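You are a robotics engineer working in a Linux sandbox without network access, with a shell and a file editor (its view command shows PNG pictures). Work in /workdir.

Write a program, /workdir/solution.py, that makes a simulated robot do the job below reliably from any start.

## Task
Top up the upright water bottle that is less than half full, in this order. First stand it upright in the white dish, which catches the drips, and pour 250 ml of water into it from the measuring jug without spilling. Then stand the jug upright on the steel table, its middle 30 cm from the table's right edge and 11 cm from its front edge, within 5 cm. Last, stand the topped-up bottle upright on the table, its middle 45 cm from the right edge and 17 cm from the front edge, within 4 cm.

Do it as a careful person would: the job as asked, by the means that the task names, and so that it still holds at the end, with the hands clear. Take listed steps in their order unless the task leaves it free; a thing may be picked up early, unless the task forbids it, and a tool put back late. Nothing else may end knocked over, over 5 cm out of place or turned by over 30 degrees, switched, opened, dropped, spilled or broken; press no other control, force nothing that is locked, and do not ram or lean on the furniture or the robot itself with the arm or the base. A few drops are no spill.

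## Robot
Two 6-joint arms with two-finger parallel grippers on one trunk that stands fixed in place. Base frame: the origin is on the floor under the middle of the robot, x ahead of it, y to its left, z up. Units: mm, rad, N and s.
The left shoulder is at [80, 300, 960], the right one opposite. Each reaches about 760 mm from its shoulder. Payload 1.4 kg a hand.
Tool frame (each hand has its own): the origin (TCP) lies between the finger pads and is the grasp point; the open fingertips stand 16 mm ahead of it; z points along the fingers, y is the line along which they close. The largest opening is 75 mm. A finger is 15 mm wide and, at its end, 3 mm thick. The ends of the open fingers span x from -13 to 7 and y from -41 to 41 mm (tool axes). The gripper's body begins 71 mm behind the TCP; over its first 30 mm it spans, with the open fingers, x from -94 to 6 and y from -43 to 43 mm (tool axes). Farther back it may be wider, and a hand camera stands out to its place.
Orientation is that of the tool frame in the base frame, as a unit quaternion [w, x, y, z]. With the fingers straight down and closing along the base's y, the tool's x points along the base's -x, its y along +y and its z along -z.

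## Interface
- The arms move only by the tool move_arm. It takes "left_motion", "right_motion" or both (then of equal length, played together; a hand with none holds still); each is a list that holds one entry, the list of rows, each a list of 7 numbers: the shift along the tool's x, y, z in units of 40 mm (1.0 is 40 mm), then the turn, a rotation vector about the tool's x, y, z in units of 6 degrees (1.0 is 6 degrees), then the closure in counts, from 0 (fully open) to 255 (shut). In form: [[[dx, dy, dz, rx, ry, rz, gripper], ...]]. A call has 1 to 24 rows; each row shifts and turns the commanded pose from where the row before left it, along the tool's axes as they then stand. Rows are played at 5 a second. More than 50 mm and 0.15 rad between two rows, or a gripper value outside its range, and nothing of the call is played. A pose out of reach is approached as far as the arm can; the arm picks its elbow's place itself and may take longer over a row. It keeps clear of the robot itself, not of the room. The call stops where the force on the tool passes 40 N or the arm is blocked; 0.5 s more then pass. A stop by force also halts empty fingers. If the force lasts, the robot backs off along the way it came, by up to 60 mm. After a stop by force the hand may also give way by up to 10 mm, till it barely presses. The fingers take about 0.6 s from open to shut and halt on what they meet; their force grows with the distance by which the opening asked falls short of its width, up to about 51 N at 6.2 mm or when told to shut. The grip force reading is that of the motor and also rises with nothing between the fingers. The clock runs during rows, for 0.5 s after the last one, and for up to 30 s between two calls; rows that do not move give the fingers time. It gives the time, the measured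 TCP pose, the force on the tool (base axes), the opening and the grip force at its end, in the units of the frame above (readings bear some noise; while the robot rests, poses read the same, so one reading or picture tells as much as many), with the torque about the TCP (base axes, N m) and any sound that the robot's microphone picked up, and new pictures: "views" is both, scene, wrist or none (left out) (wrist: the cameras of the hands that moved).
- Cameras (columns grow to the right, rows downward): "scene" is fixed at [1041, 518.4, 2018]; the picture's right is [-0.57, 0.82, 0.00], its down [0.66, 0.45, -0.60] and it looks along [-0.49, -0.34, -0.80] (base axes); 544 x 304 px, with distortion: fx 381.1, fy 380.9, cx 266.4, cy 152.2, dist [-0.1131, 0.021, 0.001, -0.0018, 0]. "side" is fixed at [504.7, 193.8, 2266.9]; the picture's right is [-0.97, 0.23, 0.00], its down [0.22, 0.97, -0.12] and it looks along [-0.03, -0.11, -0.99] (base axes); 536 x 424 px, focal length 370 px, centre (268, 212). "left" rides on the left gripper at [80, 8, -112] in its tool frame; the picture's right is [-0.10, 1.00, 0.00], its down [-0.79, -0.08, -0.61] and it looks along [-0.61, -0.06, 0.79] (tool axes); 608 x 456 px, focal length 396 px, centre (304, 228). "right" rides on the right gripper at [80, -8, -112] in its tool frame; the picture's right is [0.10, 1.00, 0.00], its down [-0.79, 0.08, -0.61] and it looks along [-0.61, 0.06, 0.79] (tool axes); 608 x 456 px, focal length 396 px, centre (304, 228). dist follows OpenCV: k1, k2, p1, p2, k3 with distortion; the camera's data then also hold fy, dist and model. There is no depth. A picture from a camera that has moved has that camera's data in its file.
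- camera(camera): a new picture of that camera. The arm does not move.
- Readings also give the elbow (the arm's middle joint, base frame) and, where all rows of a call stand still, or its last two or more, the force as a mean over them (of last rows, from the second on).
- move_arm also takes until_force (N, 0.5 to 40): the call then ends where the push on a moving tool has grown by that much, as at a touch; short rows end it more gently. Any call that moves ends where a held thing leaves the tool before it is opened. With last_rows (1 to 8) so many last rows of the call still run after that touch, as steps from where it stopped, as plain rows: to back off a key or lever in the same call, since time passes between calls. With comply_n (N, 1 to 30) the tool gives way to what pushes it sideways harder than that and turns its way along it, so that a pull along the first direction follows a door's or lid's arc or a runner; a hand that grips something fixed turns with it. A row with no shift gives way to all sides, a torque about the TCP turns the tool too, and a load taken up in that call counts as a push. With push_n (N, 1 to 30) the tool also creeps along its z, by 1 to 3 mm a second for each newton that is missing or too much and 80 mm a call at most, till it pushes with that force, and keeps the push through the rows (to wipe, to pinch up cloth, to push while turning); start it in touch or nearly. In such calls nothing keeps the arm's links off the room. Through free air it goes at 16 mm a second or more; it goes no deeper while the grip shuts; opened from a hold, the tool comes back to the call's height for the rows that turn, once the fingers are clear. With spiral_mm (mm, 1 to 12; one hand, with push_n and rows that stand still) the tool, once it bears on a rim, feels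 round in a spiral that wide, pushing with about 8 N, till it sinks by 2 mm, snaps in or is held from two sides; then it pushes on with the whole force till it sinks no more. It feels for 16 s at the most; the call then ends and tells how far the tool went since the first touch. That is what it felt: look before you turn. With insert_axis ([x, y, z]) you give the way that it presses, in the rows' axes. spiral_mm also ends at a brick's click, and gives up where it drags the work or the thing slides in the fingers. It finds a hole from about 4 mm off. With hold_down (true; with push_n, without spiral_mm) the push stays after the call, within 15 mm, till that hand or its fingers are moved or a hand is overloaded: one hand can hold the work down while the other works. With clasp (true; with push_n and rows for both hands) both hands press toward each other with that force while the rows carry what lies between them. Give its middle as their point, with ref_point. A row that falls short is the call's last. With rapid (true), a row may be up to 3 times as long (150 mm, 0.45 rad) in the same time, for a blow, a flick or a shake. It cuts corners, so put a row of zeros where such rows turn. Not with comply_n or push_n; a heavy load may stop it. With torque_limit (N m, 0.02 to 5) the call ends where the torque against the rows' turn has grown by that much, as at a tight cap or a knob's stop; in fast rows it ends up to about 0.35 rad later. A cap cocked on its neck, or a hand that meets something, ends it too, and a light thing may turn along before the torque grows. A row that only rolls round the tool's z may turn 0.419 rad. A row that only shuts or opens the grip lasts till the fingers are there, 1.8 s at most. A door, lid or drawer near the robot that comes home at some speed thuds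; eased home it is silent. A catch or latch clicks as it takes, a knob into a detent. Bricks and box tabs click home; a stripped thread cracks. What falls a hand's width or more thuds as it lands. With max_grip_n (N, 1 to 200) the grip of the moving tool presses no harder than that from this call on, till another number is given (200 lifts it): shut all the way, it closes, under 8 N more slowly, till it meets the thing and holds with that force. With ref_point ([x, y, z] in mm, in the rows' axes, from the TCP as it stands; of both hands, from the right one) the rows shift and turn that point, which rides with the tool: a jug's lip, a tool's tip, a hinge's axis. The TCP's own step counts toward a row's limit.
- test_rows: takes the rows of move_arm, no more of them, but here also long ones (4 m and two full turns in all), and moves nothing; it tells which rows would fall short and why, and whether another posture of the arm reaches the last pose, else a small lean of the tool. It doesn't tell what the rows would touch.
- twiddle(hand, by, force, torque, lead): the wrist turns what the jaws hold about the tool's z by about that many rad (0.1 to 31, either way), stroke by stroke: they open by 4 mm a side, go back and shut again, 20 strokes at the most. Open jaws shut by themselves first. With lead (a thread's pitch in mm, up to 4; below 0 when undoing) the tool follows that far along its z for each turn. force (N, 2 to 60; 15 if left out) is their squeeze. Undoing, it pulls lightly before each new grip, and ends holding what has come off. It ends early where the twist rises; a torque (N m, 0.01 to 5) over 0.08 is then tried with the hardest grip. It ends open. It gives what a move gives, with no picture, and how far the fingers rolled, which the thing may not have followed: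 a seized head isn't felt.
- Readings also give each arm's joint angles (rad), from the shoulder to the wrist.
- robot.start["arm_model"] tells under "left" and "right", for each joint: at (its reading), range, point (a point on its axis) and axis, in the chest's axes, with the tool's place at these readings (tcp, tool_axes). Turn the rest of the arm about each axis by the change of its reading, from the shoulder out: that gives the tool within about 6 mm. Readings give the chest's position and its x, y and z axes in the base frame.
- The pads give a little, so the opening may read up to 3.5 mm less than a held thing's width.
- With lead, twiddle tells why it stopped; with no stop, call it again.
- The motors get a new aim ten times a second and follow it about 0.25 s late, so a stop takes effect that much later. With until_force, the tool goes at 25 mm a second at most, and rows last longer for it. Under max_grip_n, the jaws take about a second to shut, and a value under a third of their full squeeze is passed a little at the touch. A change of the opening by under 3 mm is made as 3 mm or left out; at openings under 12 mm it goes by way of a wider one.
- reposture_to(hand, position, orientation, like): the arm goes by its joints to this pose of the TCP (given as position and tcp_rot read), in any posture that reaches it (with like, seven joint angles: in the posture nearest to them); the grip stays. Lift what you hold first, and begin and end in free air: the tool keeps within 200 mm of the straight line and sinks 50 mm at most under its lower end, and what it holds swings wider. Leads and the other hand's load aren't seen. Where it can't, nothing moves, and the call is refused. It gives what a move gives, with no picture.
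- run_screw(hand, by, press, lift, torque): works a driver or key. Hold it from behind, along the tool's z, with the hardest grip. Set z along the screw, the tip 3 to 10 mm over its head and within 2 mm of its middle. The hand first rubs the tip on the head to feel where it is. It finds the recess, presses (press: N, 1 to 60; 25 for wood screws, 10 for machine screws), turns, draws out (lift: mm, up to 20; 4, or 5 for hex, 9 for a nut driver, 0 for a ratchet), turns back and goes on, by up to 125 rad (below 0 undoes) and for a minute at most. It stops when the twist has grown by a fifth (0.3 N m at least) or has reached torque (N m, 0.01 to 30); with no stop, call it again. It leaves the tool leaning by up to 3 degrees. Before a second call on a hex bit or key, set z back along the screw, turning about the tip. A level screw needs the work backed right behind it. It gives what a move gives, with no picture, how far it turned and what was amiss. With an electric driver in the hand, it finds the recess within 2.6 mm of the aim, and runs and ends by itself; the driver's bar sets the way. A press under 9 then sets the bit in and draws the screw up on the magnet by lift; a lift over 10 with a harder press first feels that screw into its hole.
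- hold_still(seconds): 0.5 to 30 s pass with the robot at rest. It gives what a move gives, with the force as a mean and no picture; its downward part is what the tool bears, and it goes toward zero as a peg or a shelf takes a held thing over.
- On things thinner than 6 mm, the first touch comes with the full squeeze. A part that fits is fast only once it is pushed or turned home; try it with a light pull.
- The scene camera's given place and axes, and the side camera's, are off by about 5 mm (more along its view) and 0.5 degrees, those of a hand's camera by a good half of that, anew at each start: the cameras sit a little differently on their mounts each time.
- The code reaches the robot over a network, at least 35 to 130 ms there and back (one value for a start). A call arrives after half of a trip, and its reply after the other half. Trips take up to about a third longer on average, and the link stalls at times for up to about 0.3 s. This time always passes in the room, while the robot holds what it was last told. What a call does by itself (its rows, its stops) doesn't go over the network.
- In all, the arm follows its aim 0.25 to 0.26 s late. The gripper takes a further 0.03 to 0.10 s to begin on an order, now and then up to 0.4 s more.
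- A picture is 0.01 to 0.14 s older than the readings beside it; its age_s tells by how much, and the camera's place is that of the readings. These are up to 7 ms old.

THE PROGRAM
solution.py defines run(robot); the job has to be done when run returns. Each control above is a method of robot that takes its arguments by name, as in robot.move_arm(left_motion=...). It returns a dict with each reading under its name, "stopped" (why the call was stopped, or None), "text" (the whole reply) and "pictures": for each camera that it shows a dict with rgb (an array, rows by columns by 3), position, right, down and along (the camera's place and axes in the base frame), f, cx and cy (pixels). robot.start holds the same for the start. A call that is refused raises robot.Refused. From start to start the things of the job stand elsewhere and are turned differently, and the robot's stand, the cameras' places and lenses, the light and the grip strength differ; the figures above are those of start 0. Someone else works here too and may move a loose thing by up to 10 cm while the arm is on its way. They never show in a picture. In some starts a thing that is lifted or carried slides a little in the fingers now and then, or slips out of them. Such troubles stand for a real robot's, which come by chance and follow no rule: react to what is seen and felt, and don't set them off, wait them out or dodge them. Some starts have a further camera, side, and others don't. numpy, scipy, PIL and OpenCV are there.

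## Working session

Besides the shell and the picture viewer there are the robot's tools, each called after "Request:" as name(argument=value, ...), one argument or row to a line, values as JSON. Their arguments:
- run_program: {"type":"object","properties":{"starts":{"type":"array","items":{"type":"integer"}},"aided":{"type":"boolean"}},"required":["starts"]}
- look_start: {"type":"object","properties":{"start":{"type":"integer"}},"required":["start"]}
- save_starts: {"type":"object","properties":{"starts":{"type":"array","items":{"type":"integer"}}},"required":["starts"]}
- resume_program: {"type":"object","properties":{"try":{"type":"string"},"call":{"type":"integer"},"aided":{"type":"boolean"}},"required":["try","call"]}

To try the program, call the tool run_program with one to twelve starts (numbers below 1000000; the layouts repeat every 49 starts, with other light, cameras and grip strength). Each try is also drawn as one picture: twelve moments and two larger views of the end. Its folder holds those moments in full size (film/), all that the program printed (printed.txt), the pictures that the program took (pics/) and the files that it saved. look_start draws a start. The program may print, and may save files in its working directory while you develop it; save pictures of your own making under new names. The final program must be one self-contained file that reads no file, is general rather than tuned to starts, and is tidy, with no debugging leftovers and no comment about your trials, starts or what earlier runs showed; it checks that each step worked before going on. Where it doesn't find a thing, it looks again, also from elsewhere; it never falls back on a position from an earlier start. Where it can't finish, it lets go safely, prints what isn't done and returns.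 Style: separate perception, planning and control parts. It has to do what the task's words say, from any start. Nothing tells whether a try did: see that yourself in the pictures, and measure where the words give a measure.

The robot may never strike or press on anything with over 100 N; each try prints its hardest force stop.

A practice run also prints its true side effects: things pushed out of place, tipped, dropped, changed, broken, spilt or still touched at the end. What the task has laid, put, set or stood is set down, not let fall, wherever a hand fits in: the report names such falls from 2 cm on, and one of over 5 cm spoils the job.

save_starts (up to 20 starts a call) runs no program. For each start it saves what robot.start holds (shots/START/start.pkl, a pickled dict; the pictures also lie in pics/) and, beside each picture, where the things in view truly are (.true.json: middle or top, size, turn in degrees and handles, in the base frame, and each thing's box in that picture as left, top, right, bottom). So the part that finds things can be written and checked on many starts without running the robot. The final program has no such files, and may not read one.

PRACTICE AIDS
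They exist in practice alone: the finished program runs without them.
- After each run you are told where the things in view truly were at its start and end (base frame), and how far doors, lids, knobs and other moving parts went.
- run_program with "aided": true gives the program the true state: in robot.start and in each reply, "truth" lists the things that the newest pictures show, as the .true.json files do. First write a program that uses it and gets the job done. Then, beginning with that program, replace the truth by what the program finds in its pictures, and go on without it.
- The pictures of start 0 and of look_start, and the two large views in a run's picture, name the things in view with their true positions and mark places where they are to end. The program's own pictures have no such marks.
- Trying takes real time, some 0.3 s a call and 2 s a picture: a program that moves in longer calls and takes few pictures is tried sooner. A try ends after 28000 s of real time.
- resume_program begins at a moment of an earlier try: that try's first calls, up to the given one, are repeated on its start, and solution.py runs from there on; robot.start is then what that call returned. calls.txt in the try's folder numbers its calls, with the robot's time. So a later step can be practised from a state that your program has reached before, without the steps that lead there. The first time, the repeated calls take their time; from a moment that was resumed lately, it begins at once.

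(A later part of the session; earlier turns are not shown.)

```bash
cd /workdir; cat src/50_world.py
```

```text
# ======================================================================================
# Perception: one estimate of the things' poses and of the errors of both arms
# ======================================================================================

TABLE_HEIGHT = 890.0


def variances(shift, turn):
    """The covariance of a pose from its standard deviations in mm and degrees."""
    return np.diag(np.r_[np.broadcast_to(shift, 3), rad(np.broadcast_to(turn, 3))] ** 2)


class Limb:
    """One arm: its readings, its load, and the errors of its base, joints, play and camera mount."""
    BASE, JOINTS, PLAY, MOUNT = (slice(k, k + 6) for k in range(0, 24, 6))
    PLAY_SPREAD = variances(2, 0.4)
    SPREAD = block_diag(variances(5, 0.5), np.diag(rad([0.8, 1, 1, 2.6, 2.3, 2.7]) ** 2), PLAY_SPREAD,
                        variances(2.5, 0.4))
    WRIST_DROOP, UNREAD_SAG = rad(1.5), 0.1
    FINGER_BALLS = np.array([(0, 2, 7, 9), (-6, 5, -14, 16), (-20, 4, -46, 28)])  # x, y, z, radius
    HAND_BALLS = np.array([(-44, 0, -100, 58), (83, 0, -121, 30), (35, 0, -120, 30), (-43, 0, -165, 45)])

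    def __init__(self, hand, start, block):
        self.hand, self.block = hand, block
        chest = pose(start["chest position"], nearest_rotation(np.transpose(start["chest axes"])))
        self.chain = Chain(start["arm_model"][hand], chest)
        self.shoulder = self.chain.points[0]
        self.error = np.zeros(24)
        self.error[self.JOINTS][3] = self.WRIST_DROOP
        self.weight, self.centre = 0.0, np.zeros(3)
        self.lead = 0.0  # of the command, to bear the weight
        self.read(start)
        self.lens = Picture(hand, start["pictures"][hand])
        self.mount = inverse(self.chain.forward(self.posture)[0]) @ self.lens.frame

    def read(self, reply):
        self.posture = np.array(reply[self.hand + "_joint angles"])[Chain.JOINTS]
        self.opening = reply[self.hand + "_gripper_width"]

    def _part(self, which):
        return nudged(np.eye(4), self.error[which])

    def _base(self):
        return pose(self.shoulder) @ self._part(self.BASE) @ pose(-self.shoulder)

    def _offsets(self, posture):
        sag = self.weight * self.chain.sag(posture, self.centre) if self.weight else 0
        return self.error[self.JOINTS] - self.UNREAD_SAG * sag

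    def _forward(self, posture):
        posture = self.posture if posture is None else posture
        tool, points, axes = self.chain.forward(posture + self._offsets(posture))
        return self._base() @ tool @ self._part(self.PLAY), points, axes

    def tool(self, posture=None):
        """Where the tool truly is at a read posture, by default the present one."""
        return self._forward(posture)[0]

    def camera(self, posture=None):
        return self.tool(posture) @ self.mount @ self._part(self.MOUNT)

    def solve(self, tools):
        """The postures that have to be read for these true tool poses, and their misses."""
        postures, misses = self.chain.solve(inverse(self._base()) @ tools @ inverse(self._part(self.PLAY)))
        return postures - self._offsets(postures), misses

    def balls(self, posture=None, opening=None):
        """Balls that enclose the hand and the arm."""
        tool, points, _ = self._forward(posture)
        finger = self.FINGER_BALLS + (0, (self.opening if opening is None else opening) / 2, 0, 0)
        hand = np.r_[finger, finger * (1, -1, 1, 1), self.HAND_BALLS]
        elbow, wrist = points[..., 2, :], points[..., 3, :]
        arm = [wrist + (elbow - wrist) * share for share in (0, 0.33, 0.67, 1)]
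        return Balls(np.concatenate([apply(tool, hand[:, :3]), np.stack(arm, -2)], -2), np.r_[hand[:, 3], [48] * 4])

    def effects(self, on_camera):
        """How each error moves the tool, or the camera, along the room's axes."""
        tool, points, axes = self._forward(None)
        return np.c_[adjoint(pose(self.shoulder)), np.c_[np.cross(points, axes), axes].T, adjoint(tool),
                     adjoint(self.camera()) * on_camera]


class Thing:
    """A thing's frame is given in the room, or in the tool of the limb that holds it."""

    def __init__(self, name, shape, block):
        self.name, self.shape, self.block = name, shape, block
        self.frame, self.holder = np.eye(4), None
        self.found = self.sure = False
        self.first_eye = None  # from where it was found, till a look from elsewhere confirms it

    @property
    def pose(self):
        return self.holder.tool() @ self.frame if self.holder else self.frame

    @property
    def spot(self):
        return origin(self.pose)

    def sighted(self, eye, anew):
        if anew and not self.holder:
            self.found, self.sure, self.first_eye = True, False, eye
        elif self.shape is not BARE_JUG and (self.first_eye is None or norm(eye - self.first_eye) > 80):
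            self.sure, self.first_eye = True, None

    def slide(self, size):
        """The covariance of a held thing's slide, which turns it about the fingers."""
        lever = adjoint(inverse(self.frame))
        return size ** 2 * lever @ variances((2.5, 0.5, 2.5), (1.2, 2.2, 2)) @ lever.T


class World:
    """An extended Kalman filter over the errors of the limbs and the poses of the things."""

    def __init__(self, start):
        self.limbs = {hand: Limb(hand, start, slice(24 * k, 24 * k + 24)) for k, hand in enumerate(HANDS)}
        self.table, self.dish, self.bottle, self.jug = (
            Thing(name, shape, slice(48 + 6 * k, 54 + 6 * k))
            for k, (name, shape) in enumerate([("table", TABLE), ("dish", DISH), ("bottle", BOTTLE), ("jug", BARE_JUG)]))
        self.loose = [self.dish, self.bottle, self.jug]
        self.spread = block_diag(Limb.SPREAD, Limb.SPREAD, np.eye(24))
        self.clock = start["clock"]
        self.place(self.table, pose((475, -530, TABLE_HEIGHT)), variances((80, 80, 0.2), (0.02, 0.02, 0.1)))
        self.table.found = False

    def other(self, limb):
        return next(other for other in self.limbs.values() if other is not limb)

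    def held_by(self, limb):
        return next((thing for thing in self.loose if thing.holder is limb), None)

    def read(self, reply):
        """Takes new readings. As an arm moves, its play changes and its load may shift."""
        self.clock = reply["clock"]
        for limb in self.limbs.values():
            before = limb.posture
            limb.read(reply)
            kept = np.exp(-norm(limb.posture - before) / 0.7)
            play = np.arange(len(self.spread))[limb.block][Limb.PLAY]
            limb.error[Limb.PLAY] *= kept
            self.spread[play] *= kept
            self.spread[:, play] *= kept
            self.spread[np.ix_(play, play)] += (1 - kept ** 2) * Limb.PLAY_SPREAD
            if self.held_by(limb):
                self.loosen(self.held_by(limb), (1 - kept) * self.held_by(limb).slide(0.7))

    def loosen(self, thing, spread):
        self.spread[thing.block, thing.block] += spread

    def place(self, thing, frame, spread, holder=None):
        """Sets a thing's pose anew, with no ties to the other estimates."""
        thing.frame, thing.holder, thing.found, thing.sure = frame, holder, True, holder is not None
        self.spread[thing.block], self.spread[:, thing.block] = 0, 0
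        self.loosen(thing, spread)

    def stand(self, thing, spot, yaw, deviation):
        """Notes that a thing stands near this spot: on the table, or the bottle in the dish."""
        height = TABLE_HEIGHT + (DISH.FLOOR[2] if thing is self.bottle and self.over_dish(spot) else 0)
        self.place(thing, standing((spot[0], spot[1], height), yaw), variances(
            (deviation, deviation, 0.7), (0.3, 0.3, 0.5 if thing.shape.ROUND else min(deviation, 15))))

    def turn(self, thing, yaw, deviation):
        """Notes how a standing thing is turned."""
        change = standing((0, 0, 0), yaw - yaw_of(thing.frame))
        thing.frame = thing.frame @ change
        self.spread[thing.block] = adjoint(change).T @ self.spread[thing.block]
        self.spread[:, thing.block] = self.spread[:, thing.block] @ adjoint(change)
        self.loosen(thing, variances(0, (0, 0, deviation)))

    def attach(self, thing, limb, pinched):
        """Notes that the fingers have shut on a thing, with this point of it midway between them."""
        frame = inverse(limb.tool()) @ thing.pose
        self.place(thing, shifted(frame, apply(frame, pinched) * (0, -1, 0)), variances(0.5, 0.5), limb)
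        self.loosen(thing, thing.slide(1))

    def over_dish(self, spot):
        return self.dish.found and apart(spot, self.dish.spot) < DISH.SLACK + 12

    def expectation(self, limb, thing):
        """The thing's pose in the limb's camera, and how each error changes it."""
        effects = np.zeros((6, len(self.spread)))
        effects[:, limb.block] -= limb.effects(on_camera=True)
        if thing.holder:
            effects[:, thing.holder.block] += thing.holder.effects(on_camera=False)
        effects = adjoint(inverse(thing.pose)) @ effects
        effects[:, thing.block] = np.eye(6)
        return inverse(limb.camera()) @ thing.pose, effects

    def forecast(self, limb, thing):
        """The thing's pose in the limb's camera, with its covariance."""
        frame, effects = self.expectation(limb, thing)
        return frame, effects @ self.spread @ effects.T + self._fit_spread(thing, frame)

    def _fit_spread(self, thing, frame, share=1.0):
        """The errors that all of a fit's points have in common; the distance is told by the size."""
        if thing is self.table:
            return variances(0.7, 0.15)
        spread = variances(0.5, (0.5, 0.5, 0.8 if thing.holder else 2.0))
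        sight = origin(inverse(frame)) * 0.006 / max(share, 0.4) ** 2
        spread[:3, :3] += np.outer(sight, sight)
        return spread

    def absorb(self, limb, thing, fit):
        total = np.zeros(len(self.spread))
        for _ in range(3):
            frame, effects = self.expectation(limb, thing)
            spread = effects @ self.spread @ effects.T + self._fit_spread(thing, frame, fit.share)
            gain = self.spread @ effects.T @ np.linalg.inv(np.eye(6) + fit.information @ spread)
            change = gain @ (fit.pull + fit.information @ (step_between(frame, fit.frame) + effects @ total)) - total
            total += change
            for each in self.limbs.values():
                each.error += change[each.block]
            for each in [self.table, *self.loose]:
                each.frame = nudged(each.frame, change[each.block])
        self.spread -= gain @ fit.information @ effects @ self.spread
        self.spread = (self.spread + self.spread.T) / 2
```

```bash
cd /workdir; cat src/55_lookout.py src/70_arm.py
```

```text
WORK_LOW, WORK_HIGH = np.array([10.0, 70.0, 0.0]), np.array([310.0, 850.0, 0.0])  # from the table's corner


def rating(fit):
    return fit.score * min(fit.share / 0.7, 1) ** 0.5 if fit else -1


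class Gauge:
    """Reads the water level in the bottle. The water shows lighter up to the far edge of its surface."""
    LEVELS = np.arange(12.0, 212.0)
    ARC = rad(np.arange(-50, 51, 5))

    def __init__(self):
        self.votes = np.zeros(len(self.LEVELS))
        self.first = self.level = None
        self.arcs = self.reference = self.reference_level = None

    def _arcs(self, frame):
        """For each level, the edge of the surface that shows uppermost."""
        eye = origin(inverse(frame))
        angles = bearing(eye) + np.pi * (eye[2] > self.LEVELS)[:, None] + self.ARC
        radii = BOTTLE.radius_at(self.LEVELS) - BOTTLE.WALL
        return apply(frame, heading(angles) * radii[:, None, None] + self.LEVELS[:, None, None] * UP)

    @staticmethod
    def _lightness(picture, arcs):
        return picture.sample(picture.pixels(arcs))[..., :2].mean(-1)

    @staticmethod
    def _steps(lightness):
        """How much lighter it is just below each level than just above."""
        kernel = np.r_[np.ones(5), 0, -np.ones(5)][:, None] / 5
        return cv2.filter2D(lightness, -1, kernel, borderType=cv2.BORDER_REPLICATE)

    def note(self, picture, frame, blockers):
        """Counts one more picture toward the level before pouring."""
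        if self.first is None:
            arcs = self._arcs(frame)
            seen = cv2.erode(np.uint8(picture.sees(arcs, blockers)), np.ones((11, 1)))
            self.votes += np.median(self._steps(self._lightness(picture, arcs)) * seen, 1) / norm(origin(frame)) ** 2
            self.level = self.LEVELS[np.argmax(self.votes * (self.LEVELS < 130))]

    def start(self, picture, frame):
        """Takes the picture that later ones from the same place are compared with."""
        self.first = self.level if self.first is None else self.first
        self.arcs, self.reference_level = self._arcs(frame), self.level
        self.reference = picture

    def read(self, picture):
        exposure = np.median((picture.log - self.reference.log)[::4, ::4, :2][picture.clear[::4, ::4]])
        change = self._lightness(picture, self.arcs) - self._lightness(self.reference, self.arcs) - exposure
        amounts = np.abs(np.median(change, 1))
        above = self.LEVELS > self.reference_level
        votes = np.cumsum((np.minimum(amounts, 0.14) - 0.07) * above) + 5 * self._steps(amounts[:, None])[:, 0] * above
        near = (self.LEVELS >= max(self.level - 12, self.reference_level)) & (self.LEVELS < self.level + 25)
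        best = np.argmax(np.where(near, votes, -np.inf))
        self.level = self.LEVELS[best] if votes[best] > 0.3 else self.LEVELS[near][0]

    @property
    def poured(self):
        return 0.0 if self.first is None else BOTTLE.volume(self.level) - BOTTLE.volume(self.first)


class Lookout:
    """Brings the world up to date with pictures from the hand cameras."""
    FAIR = {"table": 0.26, "dish": 0.28, "bottle": 0.2, "jug": 0.17}  # scores of a fit that is believed
    NEW = {"table": 0.33, "dish": 0.36, "bottle": 0.29, "jug": 0.23}  # ratings of one in a new place
    SURE = {"dish": 0.45, "bottle": 0.33, "jug": 0.3}  # and of one that needs no search for a better
    NUDGE = 130.0  # how far from its place a thing is sought again
    STARTLING = 4.5  # standard deviations

    def __init__(self, robot, world):
        self.robot, self.world, self.gauge = robot, world, Gauge()
        self.yaw_votes = np.zeros(len(YAWS))

    def picture(self, limb, scale=1.0):
        return Picture(limb.hand, self.robot.camera(camera=limb.hand)["pictures"][limb.hand], limb.opening, scale)

    def find_table(self, limb):
        """Seeks the table's front right corner. Tells whether it was seen."""
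        world, picture = self.world, self.picture(limb)
        frame, spread = world.forecast(limb, world.table)
        spread[:2, :2] /= 4
        fit = max((fit_shape(picture, CORNER, frame @ pose(offset), spread, self._blockers(limb, world.table))
                   for offset in lattice((-60, 0, 60), (-60, 0, 60))), key=rating)
        if rating(fit) > self.NEW["table"]:
            world.absorb(limb, world.table, fit)
            world.table.found = True
        return world.table.found

    def look(self, limb, things):
        """Takes a picture and tells which of the things it shows. Known ones go first, for they tell
        where the camera is."""
        picture = self.picture(limb)
        known, new = ([thing for thing in things if thing.found == found] for found in (True, False))
        seen = [thing for thing in known if self.locate(limb, picture, thing)]
        self.track(limb, picture, self.world.table)
        return seen + [thing for thing in new if self.locate(limb, picture, thing)]

    def glance(self, limb, thing):
        """A look at what lies right before the limb's own fingers."""
        return self.track(limb, self.picture(limb, 0.5), thing)

    def track(self, limb, picture, thing, tries=3, least=0.0):
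        """Refines a thing's pose where it is expected. Gives the fit's score, or 0 if it wasn't seen there."""
        fit = self._fit_in_place(limb, picture, thing, thing.shape, tries)
        if not fit or fit.score < max(self.FAIR[thing.name], least) or fit.surprise > self.STARTLING:
            return 0.0
        self.world.absorb(limb, thing, fit)
        return fit.score

    def locate(self, limb, picture, thing):
        """Like track, but also finds a thing that is new, has been moved or has slid in the fingers."""
        world = self.world
        if thing.sure and picture.sees(apply(inverse(limb.camera()) @ thing.pose, thing.shape.skin)).mean() < 0.35:
            return False
        shape = BARE_JUG if thing is world.jug and not thing.holder else thing.shape
        fit = self._fit_in_place(limb, picture, thing, shape, 3) if thing.found else None
        fit = None if fit and fit.share < 0.3 else fit
        anew = bool(fit) and fit.surprise > self.STARTLING
        if anew or rating(fit) < self.SURE[thing.name]:
            other = self._fit_slid(limb, picture, thing) if thing.holder else self._search(limb, picture, thing, shape)
            if rating(other) > max(rating(fit) + 0.03, self.NEW[thing.name]):
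                fit = self._refit(limb, picture, thing, shape, other) if thing.found else None
                anew = rating(fit) < rating(other) - 0.04 or fit.surprise > self.STARTLING
                fit = other if anew else fit
        if rating(fit) < (self.NEW if anew else self.FAIR)[thing.name]:
            return False
        if anew and thing.sure and not thing.holder and apart(origin(limb.camera() @ fit.frame), thing.spot) < 15:
            return True
        if anew:
            self._restart(limb, thing, fit)
        if shape is BARE_JUG:
            self._find_handle(limb, picture, fit)
            fit = self._refit(limb, picture, thing, thing.shape, fit, level=True) or fit
        world.absorb(limb, thing, fit)
        thing.sighted(origin(limb.camera()), anew)
        if thing is world.bottle and thing.sure:
            self.gauge.note(picture, inverse(limb.camera()) @ thing.pose, self._blockers(limb, thing))
        return True

    def _blockers(self, limb, thing):
        world, back = self.world, inverse(limb.camera())
        opaque = [other for other in (world.dish, world.bottle) if other.found and other is not thing]
        return [(world.other(limb).balls(), back)] + [(other.shape, back @ other.pose) for other in opaque]

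    def _fit_in_place(self, limb, picture, thing, shape, tries):
        """With no tries, the contours are only drawn to the nearest edges."""
        frame, spread = self.world.forecast(limb, thing)
        blockers = self._blockers(limb, thing)
        if not tries:
            return refine_fit(picture, shape, frame, spread, np.zeros(6), blockers)
        return fit_shape(picture, shape, frame, spread, blockers, tries)

    def _refit(self, limb, picture, thing, shape, fit, level=False):
        """A fit once more, under the present estimate. A round thing's turn is taken from that."""
        frame, spread = self.world.forecast(limb, thing)
        turn = standing((0, 0, 0), yaw_of(inverse(fit.frame) @ frame) if level or shape.ROUND else 0.0)
        return refine_fit(picture, shape, frame, spread, step_between(frame, fit.frame @ turn),
                          self._blockers(limb, thing))

    def _fit_slid(self, limb, picture, thing):
        frame, spread = self.world.forecast(limb, thing)
        return fit_shape(picture, thing.shape, frame, spread + thing.slide(3), self._blockers(limb, thing), tries=5)

    def _search(self, limb, picture, thing, shape):
        world, blockers = self.world, self._blockers(limb, thing)
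        low, high = world.table.spot + WORK_LOW, world.table.spot + WORK_HIGH
        if thing.found and thing.first_eye is None:
            low, high = np.maximum(low, thing.spot - self.NUDGE), np.minimum(high, thing.spot + self.NUDGE)
        turn = np.degrees(np.sqrt(np.linalg.eigvalsh(world.forecast(limb, world.table)[1][3:, 3:]).max()))
        fits = []
        for frame in scan(picture, shape, inverse(limb.camera()) @ pose(UP * TABLE_HEIGHT), low, high, blockers, 4):
            spread = variances(3, (turn, turn, 0.1))
            spread[:3, :3] += np.outer(*[origin(inverse(frame)) * 0.02] * 2)
            fit = fit_shape(picture, shape, frame, spread, blockers, tries=2)
            if fit and fit.share > 0.55 and tinted_share(picture, shape, fit.frame, blockers) > 0.8:
                fits.append(fit)
        return max(fits, key=rating, default=None)

    def _restart(self, limb, thing, fit):
        """Lets go of the earlier estimate of a thing's pose."""
        if thing.holder:
            self.world.loosen(thing, thing.slide(3))
            return
        frame = limb.camera() @ fit.frame
        if thing is self.world.jug:
            thing.shape, self.yaw_votes = BARE_JUG, 0 * self.yaw_votes
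        self.world.stand(thing, origin(frame), yaw_of(frame), 40)

    def _find_handle(self, limb, picture, fit):
        """Notes how the standing jug is turned, once the pictures of it agree on that."""
        jug = self.world.jug
        if jug.shape is JUG and not jug.sure:
            self.yaw_votes = 0.25 * (np.abs(wrap(YAWS - yaw_of(jug.pose))) < rad(15))
        unturned = fit.frame @ standing((0, 0, 0), -yaw_of(limb.camera() @ fit.frame))
        self.yaw_votes = 0.7 * self.yaw_votes + yaw_votes(picture, unturned, self._blockers(limb, jug))
        yaw = YAWS[np.argmax(self.yaw_votes)]
        lead = self.yaw_votes.max() - self.yaw_votes[np.abs(wrap(YAWS - yaw)) > rad(24)].max()
        if lead > 0.3 and (jug.shape is BARE_JUG or abs(wrap(yaw - yaw_of(jug.pose))) > rad(10)):
            jug.shape = JUG
            self.world.turn(jug, yaw, 5)


# ======================================================================================
# Control: the motion of one soft arm
# ======================================================================================

Pace = namedtuple("Pace", "shift turn")  # for each row
BRISK, STEADY, GENTLE = Pace(42, 0.13), Pace(18, 0.07), Pace(9, 0.04)
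LADEN, STRIDING = Pace(24, 0.07), Pace(90, 0.3)  # for each reposture


class Arm:
    """Leads a limb through wanted postures. Its command runs ahead of them by the sag under the
    load and by a trim that makes up for friction."""
    LARGEST_LEAD = 65.0  # move_arm takes a command far ahead of the tool for a blocked arm

    def __init__(self, robot, world, limb):
        self.robot, self.world, self.limb = robot, world, limb
        self.goal = self.command = limb.posture
        self.trim = np.zeros(6)
        self.closure = 0.0

    def follow(self, postures, pace, weight=None):
        """Goes through the postures, while the borne weight changes evenly to the given one."""
        limb, chain = self.limb, self.limb.chain
        weights = np.linspace(limb.weight, limb.weight if weight is None else weight, len(postures) + 1)[1:]
        if weights[-1] < limb.weight:
            trims = self.trim * (weights / limb.weight)[:, None]
        else:
            trims = np.tile(self.trim, (len(postures), 1))
        commands = postures + weights[:, None] * chain.sag(postures, limb.centre) + trims
        commands = np.r_[[self.command], np.clip(commands, chain.low, chain.high - 0.01)]
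        leads = norm(origin(chain.forward(commands[1:])[0]) - origin(chain.forward(postures)[0]))
        by_rows = max(leads.max(), self.world.other(limb).lead) < self.LARGEST_LEAD
        self.goal, self.trim, limb.weight, limb.lead = postures[-1], trims[-1], weights[-1], leads[-1]
        if by_rows:
            self._play(self._spaced(commands, pace, ease=True))
        else:
            for command in self._spaced(commands, LADEN if limb.weight else STRIDING, ease=False)[1:]:
                self._reposture(command)

    def move(self, tools, pace, weight=None):
        """Takes the tool on straight lines through these true poses."""
        corners = np.r_[[self.limb.tool(self.goal)], np.reshape(tools, (-1, 4, 4))]
        count = int(norm(np.diff(origin(corners), axis=0)).max() / 20) + 2
        before, self.limb.weight = self.limb.weight, self.limb.weight if weight is None else weight
        postures, misses = self.limb.solve(line_between(corners[:-1], corners[1:], count).reshape(-1, 4, 4))
        self.limb.weight = before
        if misses.max() > 8 or self.limb.chain.margin(postures).min() < -0.2:
            raise Setback(f"the {self.limb.hand} hand can't get there")
        self.follow(postures, pace, weight)

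    def travel(self, postures):
        self.trim = np.zeros(6)
        self.follow(postures, BRISK)

    def miss(self, point=(0, 0, 0)):
        """How far a point of the tool lies off its wanted place."""
        return apply(self.limb.tool(), point) - apply(self.limb.tool(self.goal), point)

    def take_up(self, share):
        """Adds a share of the joints' lag to the trim."""
        self.trim = np.clip(self.trim + share * (self.goal - self.limb.posture), -0.12, 0.12)

    def settle(self, tolerance, point=(0, 0, 0), rounds=3):
        for _ in range(rounds):
            if norm(self.miss(point)) < tolerance:
                return
            self.take_up(0.7)
            self.follow(self.goal[None], STEADY)

    def weigh(self):
        """The weight that the hanging load has, by how far the joints give way to it."""
        limb = self.limb
        sag = limb.chain.sag(limb.posture, limb.centre)
        return (sag * Chain.STIFFNESS) @ (self.command - limb.posture) / ((sag * Chain.STIFFNESS) @ sag)

    def open(self, width, wait=True):
        self.closure = 255 * (1 - width / 75)
        if wait:
            self._play(np.array([self.command] * 3))

    def shut(self, force):
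        self.closure = 255.0
        self._play(np.array([self.command] * 6), max_grip_n=force)

    def _spaced(self, commands, pace, ease):
        """The way through the commands, cut into steps that keep the pace."""
        def at(places):
            return np.stack([np.interp(places, np.arange(len(commands)), joint) for joint in commands.T], 1)

        places = np.linspace(0, len(commands) - 1, 40 + 4 * len(commands))
        tools = self.limb.chain.forward(at(places))[0]
        steps = step_between(tools[:-1], tools[1:])
        effort = np.r_[0, np.cumsum(np.maximum(norm(steps[:, :3]) / pace.shift, norm(steps[:, 3:]) / pace.turn) + 1e-9)]
        count = int(np.ceil(effort[-1]))
        sizes = np.r_[0.5, np.ones(count - 1), 0.5] if ease and effort[-1] > 0.5 else np.ones(count)
        return at(np.interp(np.r_[0, np.cumsum(sizes)] * effort[-1] / sizes.sum(), effort, places))

    def _play(self, commands, **options):
        tools = self.limb.chain.forward(commands)[0]
        rows = step_between(tools[:-1], tools[1:]) / np.repeat([40, rad(6)], 3)
        rows = np.c_[rows, np.full(len(rows), self.closure)].tolist()
        for first in range(0, len(rows), 24):
            motion = {self.limb.hand + "_motion": [rows[first:first + 24]]}
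            self._done(self.robot.move_arm(**motion, **options), commands[min(first + 24, len(rows))])

    def _reposture(self, command):
        tool = self.limb.chain.forward(command)[0]
        self._done(self.robot.reposture_to(
            hand=self.limb.hand, position=origin(tool).tolist(), like=np.insert(command, 2, 0).tolist(),
            orientation=np.roll(Rotation.from_matrix(tool[:3, :3]).as_quat(), 1).tolist()), command)

    def _done(self, reply, command):
        self.world.read(reply)
        self.command = command
        if reply["stopped"]:
            self.goal = self.command = self.limb.posture
            self.trim, self.limb.lead = np.zeros(6), 0.0
            raise Setback(f"the {self.limb.hand} arm stopped: {reply['stopped']}")
```

```bash
cd /workdir; cat src/60_plan.py
```

```text
# ======================================================================================
# Planning: clearances, views, routes, grips and places
# ======================================================================================

LIFT = {"bottle": 62.0, "jug": 35.0}

Grip = namedtuple("Grip", "frame stand_off opening force widths")
Grip.__doc__ = """The tool's poses in the thing's frame, the opening to come with, the squeeze, and the
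range of openings that tell of a good hold."""


def unease(value, comfort):
    """0 where the value is comfortable, 1 where it is nil, and more below that."""
    return np.maximum(1 - value / comfort, 0) ** 2


def best_posture(cost, draws, width, size):
    """A search by random draws that close in on the best ones."""
    for spread in np.geomspace(width, width / 5, 7):
        best = draws[np.argsort(cost(draws))[:size // 12]]
        parents = np.repeat(best, 12, 0)
        strides = RANDOM.normal(size=(len(parents), 1)) * 0.3 * (RANDOM.permutation(parents) - parents)
        draws = np.r_[best, parents + strides + RANDOM.normal(size=parents.shape) * spread]
    return draws[np.argmin(cost(draws))]


class Room:
    """What one limb and its load have to keep clear of."""
    FURNITURE = np.array([  # boxes from the table's corner
        [(0, -600, -900), (900, 1400, 0)],  # the table
        [(-30, -600, 0), (900, -10, 60)], [(100, -600, 0), (900, 70, 900)],  # the pump and its post
        [(285, 480, 0), (900, 1400, 130)], [(340, 370, 0), (900, 1400, 130)],  # the heap of bottles
        [(395, 0, 0), (900, 1400, 280)]])
    UNSEEN = np.array([[(-70, -60, 0), (400, 950, 240)]])
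    TRUNK = np.array([[(-120, -370, 0), (130, 370, 1000)], [(-60, -60, 0), (60, 60, 2000)]])

    def __init__(self, world, limb, without=(), places=(), postures=None):
        """places are (thing, pose) pairs to come, postures those that the other limb will take.
        While a thing is missing, the hand keeps above all that may stand on the table."""
        self.limb, other = limb, world.other(limb)
        boxes = self.FURNITURE if all(thing.found for thing in world.loose) else np.r_[self.FURNITURE, self.UNSEEN]
        self.boxes = np.r_[boxes + world.table.spot, self.TRUNK]
        things = [(thing, thing.pose) for thing in world.loose
                  if thing.found and thing not in without and thing.holder is not limb]
        self.solids = [(thing.shape, inverse(frame)) for thing, frame in things + list(places)]
        postures = other.posture[None] if postures is None else postures
        balls = other.balls(postures)
        self.arm = Balls(balls.centres.reshape(-1, 3), np.tile(balls.radii, len(postures)))

    def distance(self, points, table=True):
        boxes = self.boxes if table else self.boxes[1:]
        each = points[..., None, :]
        gaps = [box_distance(np.maximum(boxes[:, 0] - each, each - boxes[:, 1])).min(-1)]
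        gaps += [shape.distance(apply(back, points)) for shape, back in self.solids]
        if len(self.arm.radii):
            gaps.append((pair_distances(points, self.arm.centres) - self.arm.radii).min(-1))
        return np.min(gaps, 0)

    def clearance(self, postures, opening=75.0, table=True):
        balls = self.limb.balls(postures, opening)
        return (self.distance(balls.centres, table) - balls.radii).min(-1)

    def load_clearance(self, thing, frames):
        return self.distance(apply(frames, thing.shape.skin), table=False).min(-1)

    def strain(self, tools, opening, weight=0.0, centre=np.zeros(3)):
        """0 for tool poses that are easily reached and free, 1 or more for those that can't be used.
        The grips are high enough to clear the table."""
        chain = self.limb.chain
        postures, misses = self.limb.solve(tools)
        margin = np.minimum(chain.margin(postures), chain.margin(postures + weight * chain.sag(postures, centre)))
        gaps = self.clearance(postures, opening, table=False)
        return np.minimum(misses / 2 + unease(margin, 0.2) + unease(gaps, 25), 10)


def pair_distances(points, others):
    return np.sqrt(np.maximum(norm(points)[..., None] ** 2 + norm(others) ** 2 - 2 * points @ others.T, 0))


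NOWHERE = np.zeros((0, 6))


def from_above(eyes):
    return 1.5 * unease(eyes[:, 2] - TABLE_HEIGHT, 380)


class Scout:
    """Plans where an empty hand goes to look, and by which route."""

    def __init__(self, world):
        self.world = world

    def view(self, room, sights, liking, shunned=()):
        """A posture from which the sets of points show large, unhidden and against the bare table.
        liking rates the camera's place; shunned are places that were of no use."""
        limb = room.limb

        def cost(postures):
            cameras = limb.camera(postures)
            eyes = origin(cameras)
            total = (3 * unease(room.clearance(postures), 70) + unease(limb.chain.margin(postures), 0.15)
                     + 0.1 * norm(postures - limb.posture))
            total += sum(self._sight_cost(room, cameras, points) for points in sights) / len(sights)
            total += sum(2 * unease(norm(eyes - eye), 200) for eye in shunned)
            return total + liking(eyes)

        best = best_posture(cost, self._aimed_postures(limb, np.concatenate(sights).mean(0)), 0.06, 360)
        return limb.posture if cost(limb.posture[None])[0] < cost(best[None])[0] + 0.15 else best

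    @staticmethod
    def _aimed_postures(limb, target):
        """Random postures that have the target in the clear part of the picture."""
        azimuths, dips, rolls, distances, offsets = RANDOM.uniform(
            (-1.6, 0.1, -2.1, 260, 0.1), (1.6, 1.4, 2.1, 560, 0.45), (2500, 5)).T
        sights = tool_pose(target, bearing(target - limb.shoulder) + azimuths, dips)
        cameras = (sights @ standing(np.outer(-distances, UP), rolls + np.pi / 2)
                   @ pose(axes=rotation(np.outer(offsets, (-1, 0, 0)))))
        postures, misses = limb.chain.solve(cameras @ inverse(limb.mount))
        return np.r_[[limb.posture], postures[(misses < 30) & (limb.chain.margin(postures) > -0.15)]]

    def _sight_cost(self, room, cameras, points):
        points = points[::max(len(points) // 20, 1)]
        eyes = origin(cameras)[:, None]
        inside = room.limb.lens.depth_in_view(apply(inverse(cameras), points))
        hidden = np.clip(1 - inside / 25, 0, 1) + np.maximum(-inside, 0) / 500
        blocked = np.clip(1 - room.arm.sight_gaps(eyes, points[::5]).min(-1) / 20, 0, 1)
        rays = points - eyes
        behind = points + rays * ((points[:, 2] - TABLE_HEIGHT) / np.maximum(-rays[..., 2], 1))[..., None]
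        x, y, _ = np.moveaxis(behind - self.world.table.spot, -1, 0)
        cluttered = np.clip(np.maximum.reduce([(x - 280) / 150, -y / 300, -x / 600, (y - 1300) / 300]), 0, 1)
        distance = norm(rays.mean(1))
        return (4 * hidden.mean(1) + 2 * blocked.mean(1) + 0.8 * cluttered.mean(1)
                + distance / 400 + 4 * unease(distance, 260))

    def route(self, room, start, goal, opening):
        """Postures that lead to the goal, straight or by one or two stops, or None."""
        def corners(stops):
            rows = np.c_[np.tile(start, (len(stops), 1)), stops, np.tile(goal, (len(stops), 1))]
            return rows.reshape(len(stops), -1, 6)

        def clearances(stops, count):
            ways, shares = corners(stops)[:, :, None], np.linspace(0, 1, count)[:, None]
            return room.clearance(ways[:, :-1] + np.diff(ways, axis=1) * shares, opening).reshape(len(stops), -1)

        def cost(stops):
            ways = corners(stops)
            return (norm(np.diff(ways, axis=1)).sum(1) + 3 * (unease(clearances(stops, 9), 40) ** 2).sum(1)
                    + 10 * unease(room.limb.chain.margin(ways[:, 1:-1]), 0.1).sum(1))

        gaps = clearances(np.zeros((1, 0)), 50)[0]
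        ends = min(gaps[0], gaps[-1])
        if gaps.min() > min(30, ends - 3):
            return goal[None]
        for count in (1, 2, 2):
            shares = RANDOM.uniform(size=(300, count, 1))
            scatter = RANDOM.normal(size=(300, count, 6)) * RANDOM.uniform(0.1, 0.6, (300, 1, 1))
            draws = (start + (goal - start) * np.sort(shares, 1) + scatter).reshape(300, -1)
            stops = best_posture(cost, draws, 0.15, 72)
            if clearances(stops[None], 25).min() > min(15, ends - 5):
                return corners(stops[None])[0, 1:]
        return None


class Handler:
    """Plans how the things are gripped, carried and put."""
    NECK_HEIGHT, NECK_PITCHES, NECK_TURNS = 224.0, rad([15, 5, -5]), rad(np.arange(-60, 61, 10))
    BAR = np.array([-94.6, 0.0, 93.0])
    CENTRES = {"bottle": np.array([0.0, 0.0, 60.0]), "jug": np.array([0.0, 0.0, 45.0])}
    JUG_WEIGHT, SLIDING_LOAD, POUR_TILTS = 6.7, 3.0, rad([15, 30, 50, 70])
    LIP_BEHIND, LIP_CLEARANCE = 3.5, 8.0  # from the middle of the mouth, and from the bottle

    def __init__(self, world):
        self.world = world
        self.pourer = world.limbs["right"]
        frame = self._pinch(self.BAR, np.pi, rad(2.2), 1, rad(14)) @ pose((0, 0, 10))
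        self.handle_grip = Grip(frame, frame @ pose((0, 0, -85)), 42, 200, (6, 17))

    def _room(self, limb, *without):
        return Room(self.world, limb, without, postures=NOWHERE)

    def _held_strain(self, room, thing, frames, grips, weight):
        return room.strain(frames @ grips, 25, weight, apply(inverse(grips), self.CENTRES[thing.name]))

    @staticmethod
    def _pinch(point, outward, slant, side, pitch):
        """A tool that closes across a slanted wall, coming along it from one side."""
        lean = pose(axes=rotation((0, slant, 0)))
        return standing(point, outward) @ lean @ tool_pose((0, 0, 0), side * np.pi / 2, pitch)

    # ----- the bottle

    def neck_grip(self, spots, weight):
        """The limb and the grip that best take the bottle to all these spots."""
        bottle, options = self.world.bottle, []
        for limb in self.world.limbs.values():
            room = self._room(limb, bottle)
            for pitch in self.NECK_PITCHES:
                tools = self._neck_tools(limb, bottle.spot, pitch)
                costs = (self._neck_costs(room, bottle.spot, tools, weight)
                         + room.strain(tools @ pose((0, 0, -80)), 75))
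                cost = costs.min() + 0.3 * (self.NECK_PITCHES[0] - pitch) + sum(
                    self._neck_costs(room, spot, self._neck_tools(limb, spot, pitch), weight).min() for spot in spots)
                options.append((cost, limb, inverse(bottle.pose) @ tools[np.argmin(costs)]))
        cost, limb, frame = min(options, key=lambda option: option[0])
        if cost > 4 * (len(spots) + 1):
            raise Setback("the bottle or its place is out of reach")
        return limb, Grip(frame, frame @ pose((0, 0, -80)), 75, 25, (18, 36))

    def _neck_tools(self, limb, spot, pitch):
        return tool_pose(spot + UP * self.NECK_HEIGHT, bearing(spot - limb.shoulder) + self.NECK_TURNS, pitch)

    def _neck_costs(self, room, spot, tools, weight):
        centres = apply(inverse(tools), spot + self.CENTRES["bottle"])
        azimuths = wrap(bearing(tools[:, :3, 2]) - bearing(spot - room.limb.shoulder))
        return (room.strain(tools, 75, weight, centres) + 0.2 * azimuths ** 2
                + 0.3 * room.strain(shifted(tools, UP * LIFT["bottle"]), 25, weight, centres))

    def bottle_pose(self, bottle, spots):
        """The held bottle's upright pose at the first spot, turned to suit the limb at all of them,
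        and the strain of that."""
        limb, grip = bottle.holder, inverse(bottle.frame)
        room = self._room(limb, bottle)
        turns = bearing(spots[0] - limb.shoulder) + self.NECK_TURNS - bearing(grip[:3, 2])
        costs = sum(self._neck_costs(room, spot, standing(spot, turns) @ grip, limb.weight)
                    + room.strain(standing(spot, turns) @ grip @ pose((0, 0, -80)), 75) for spot in spots)
        return standing(spots[0], turns[np.argmin(costs)]), costs.min()

    def dish_spot(self, home):
        """Where the dish has to stand for pouring: where it is, or nearer to the pouring arm."""
        world, dish = self.world, self.world.dish.spot
        ways, turns = combinations(np.arange(20, 161, 15), rad([-50, -25, 0, 25, 50]))
        spots = np.r_[[dish], dish + ways[:, None] * heading(bearing(self.pourer.shoulder - dish) + turns)]
        edge = spots[:, 0] - world.table.spot[0]
        room = self._room(self.pourer, world.dish, world.bottle)
        costs = (self._pour_costs(spots + DISH.FLOOR)[1].min(1) + apart(spots, dish) / 400
                 + 0.15 * (apart(spots, dish) > 1) + 0.1 * (apart(spots, home) > DISH_LEEWAY - 10))
        costs[1:] += (2 * unease(edge - 40, 25) + unease(apart(spots, world.table.spot + JUG_GOAL) - 90, 70)
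                      + 2 * unease(room.load_clearance(world.dish, pose(spots)), 25))[1:]
        return spots[np.argmin(costs)]

    def last_spots(self, home, dish_stays=False):
        """Where the dish and the bottle end: each within its leeway, and apart from one another."""
        world = self.world
        goal, dish = world.table.spot + BOTTLE_GOAL, world.dish.spot
        offsets = lattice(np.arange(-48, 49, 3), np.arange(-48, 49, 3))
        dishes = dish[None] if dish_stays else np.r_[[dish], home + offsets[norm(offsets) < DISH_LEEWAY]]
        bottles = goal + offsets[norm(offsets) < BOTTLE_LEEWAY]
        reach = np.min([apart(bottles, limb.shoulder) for limb in world.limbs.values()
                        if world.bottle.holder in (None, limb)], 0)
        jug_gap = JUG.distance(apply(inverse(world.jug.pose), bottles + UP * 100)) - 32
        bottle_costs = (2 * unease(BOTTLE_LEEWAY - apart(bottles, goal), 22) + apart(bottles, goal) / 200
                        + unease(730 - reach, 70) + unease(jug_gap, 25))
        dish_costs = (2 * unease(DISH_LEEWAY - apart(dishes, home), 16) + apart(dishes, dish) / 1000
                      + 0.12 * (apart(dishes, dish) > 1) + unease(dishes[:, 0] - world.table.spot[0] - 30, 20)
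                      + unease(JUG.distance(apply(inverse(world.jug.pose), dishes + UP * 35)) - 61, 15))
        costs = dish_costs[:, None] + bottle_costs + unease(pair_distances(dishes, bottles) - 90, 18)
        best_dish, best_bottle = np.unravel_index(np.argmin(costs), costs.shape)
        return dishes[best_dish], bottles[best_bottle]

    # ----- the jug

    def handle_strain(self, frames):
        """How hard it is to lift the jug by its handle at these poses."""
        room, grip, jug = self._room(self.pourer, self.world.jug), self.handle_grip, self.world.jug
        return np.maximum.reduce([
            room.strain(frames @ grip.stand_off, grip.opening), room.strain(frames @ grip.frame, grip.opening),
            self._held_strain(room, jug, shifted(frames, UP * LIFT["jug"]), grip.frame, self.JUG_WEIGHT)])

    def rim_stroke(self):
        """A pinch of the rim, and the pose to which it slides the jug so that the handle can be taken."""
        jug = self.world.jug
        room = self._room(self.pourer, jug)
        angles, sides, pitches = combinations(rad(np.r_[-135:-30:15, 45:150:15]), (-1, 1), rad([15, 25, 40, 55]))
        points = heading(angles) * 58 + np.outer(JUG.LIP[2] - 8 * np.tan(pitches), UP)
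        grips = self._pinch(points, angles, JUG.SLANT, sides, pitches) @ pose((0, 0, 4))
        strains = np.maximum(room.strain(jug.pose @ grips, 42), room.strain(jug.pose @ shifted(grips, UP * 55), 42))
        strains += 0.4 * (pitches < rad(20))
        usable = np.argsort(strains)[:np.clip((strains < 0.7).sum(), 1, 36)]
        grips, strains = grips[usable], strains[usable]

        toward = unit((self.pourer.shoulder - jug.spot) * (1, 1, 0))
        shifts = np.r_[np.outer((0, 40, 80), toward), [(0, -50, 0), (0, 50, 0), (50, 0, 0)]]
        picks, turns = combinations(np.arange(len(shifts)), rad(np.arange(-150, 151, 15)))
        shares = np.array([0.25, 0.5, 0.75, 1])
        paths = standing(jug.spot + shifts[picks, None] * shares[:, None], yaw_of(jug.pose) + np.outer(turns, shares))
        ends = paths[:, -1]
        left = self.handle_strain(ends)
        askew = np.abs(wrap(yaw_of(ends) - bearing(origin(ends) - self.pourer.shoulder) - np.pi / 2))
        edge = origin(ends)[:, 0] - self.world.table.spot[0]
        costs = (2 * np.minimum(left, 1) + askew * np.where(left > 0.5, 1, 0.15) + norm(shifts[picks]) / 200
                 + 0.05 * np.abs(turns) + 2 * unease(room.load_clearance(jug, paths).min(1), 15)
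                 + 2 * unease(edge - min(40, edge[0] - 25), 25))
        totals = costs[:, None] + strains + 3 * self._held_strain(room, jug, ends[:, None], grips, self.SLIDING_LOAD)
        best = np.unravel_index(np.argsort(totals, None)[:80], totals.shape)
        paths, grips = paths[best[0]], grips[best[1]]
        tools = paths @ grips[:, None]
        strains = np.maximum(room.strain(tools, 10).max(1), room.strain(shifted(tools[:, -1], UP * 55), 42))
        pick = np.argmin(totals[best] + 3 * strains)
        if strains[pick] < 1 and norm(step_between(jug.pose, paths[pick, -1])) > 0.1:
            return Grip(grips[pick], shifted(grips[pick], UP * 55), 42, 200, (0, 14)), paths[pick]
        raise Setback("the jug can't be turned to the hand")

    def jug_pose(self):
        """The pose at the jug's goal that suits the arm and leaves room for the bottle."""
        world, jug = self.world, self.world.jug
        goal = world.table.spot + JUG_GOAL
        xs, ys, turns = combinations((-25, 0, 25), (-30, -15, 0, 15), rad(np.arange(45, 150, 15)))
        frames = standing(goal + np.c_[xs, ys, 0 * xs], bearing(goal - self.pourer.shoulder) + turns)
        frames = frames @ pose(-JUG.MIDDLE)
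        room = Room(world, self.pourer, [jug], [(world.bottle, pose(world.table.spot + BOTTLE_GOAL))], NOWHERE)
        costs = (self.handle_strain(frames) + unease(room.load_clearance(jug, frames), 45) + np.hypot(xs, ys) / 60
                 + 0.1 * np.abs(turns - np.pi / 2))
        return frames[np.argmin(costs)]

    @classmethod
    def pouring_pose(cls, mouth, azimuth, tilt, back=0.0):
        """The jug with its lip over the mouth (or so far back), as low as is safely clear of the bottle."""
        turn = rotation((0, tilt, 0))
        wall = (resampled(JUG.FRONT, 2)[0] - JUG.LIP) @ turn.T - (cls.LIP_BEHIND, 0, 0)
        radii, heights = BOTTLE.samples.T
        under = np.abs(wall[:, :1]) < radii + cls.LIP_CLEARANCE / 2
        rise = np.where(under, heights - BOTTLE.MOUTH[2] - wall[:, 2:], 0).max() + cls.LIP_CLEARANCE
        lip = mouth - (cls.LIP_BEHIND + back) * heading(azimuth) + rise * UP
        return standing(lip, azimuth) @ pose(axes=turn) @ pose(-JUG.LIP)

    def _pour_costs(self, spots):
        azimuths = bearing(spots - self.pourer.shoulder)[:, None] + rad(np.arange(45, 101, 11))
        room = self._room(self.pourer, *self.world.loose)
        mouths = spots[:, None] + BOTTLE.MOUTH
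        costs = [self._held_strain(room, self.world.jug, self.pouring_pose(mouths, azimuths, tilt),
                                   self.handle_grip.frame, self.JUG_WEIGHT - 2.5 * tilt) for tilt in self.POUR_TILTS]
        return azimuths, np.max(costs, 0)

    def pour_azimuth(self):
        """The direction in which the spout best points at the bottle, and the strain of that."""
        azimuths, costs = self._pour_costs(self.world.bottle.spot[None])
        best = np.argmin(costs[0] + 0.02 * np.abs(np.arange(costs.shape[1]) - 3))
        return azimuths[0, best], costs[0, best]

    # ----- either of them

    def carry_route(self, thing, start, end):
        """Poses that take a held thing from start to end, by a detour where that is easier."""
        limb = thing.holder
        room, grip = Room(self.world, limb), inverse(thing.frame)
        if apart(origin(start), origin(end)) < 40:
            return end[None]
        middle = line_between(start, end, 2)[0]
        detours = lattice((-100, -50, 0, 50), (-120, -60, 0, 60), (0, 50))
        vias = shifted(middle, detours)
        paths = np.concatenate([line_between(start, vias, 5), line_between(vias, end, 5)], 1)
        gaps = room.load_clearance(thing, paths)
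        strains = self._held_strain(room, thing, paths, grip, limb.weight)
        best = np.argmin((unease(gaps, 20) + strains).sum(1) + norm(detours) / 100)
        if gaps[best].min() < min(0, gaps[best, 0], gaps[best, -1]) - 3:
            raise Setback(f"there is no free way for the {thing.name}")
        return paths[best]

    def free_pose(self, thing):
        """The nearest upright pose at which a held thing can be set down."""
        world, limb = self.world, thing.holder
        if thing is world.bottle and world.over_dish(thing.spot):
            return standing(world.dish.spot + DISH.FLOOR, yaw_of(thing.pose))
        room, steps = Room(world, limb), np.arange(-200, 201, 25)
        spots = (thing.spot + lattice(steps, steps)) * (1, 1, 0) + UP * TABLE_HEIGHT
        frames = standing(spots, yaw_of(thing.pose) + bearing(spots - limb.shoulder) - bearing(thing.spot - limb.shoulder))
        costs = (apart(spots, thing.spot) / 200 + 3 * unease(room.load_clearance(thing, frames), 20)
                 + 3 * unease(spots[:, 0] - world.table.spot[0] - 30, 25)
                 + self._held_strain(room, thing, frames, inverse(thing.frame), limb.weight))
        return frames[np.argmin(costs)]
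```

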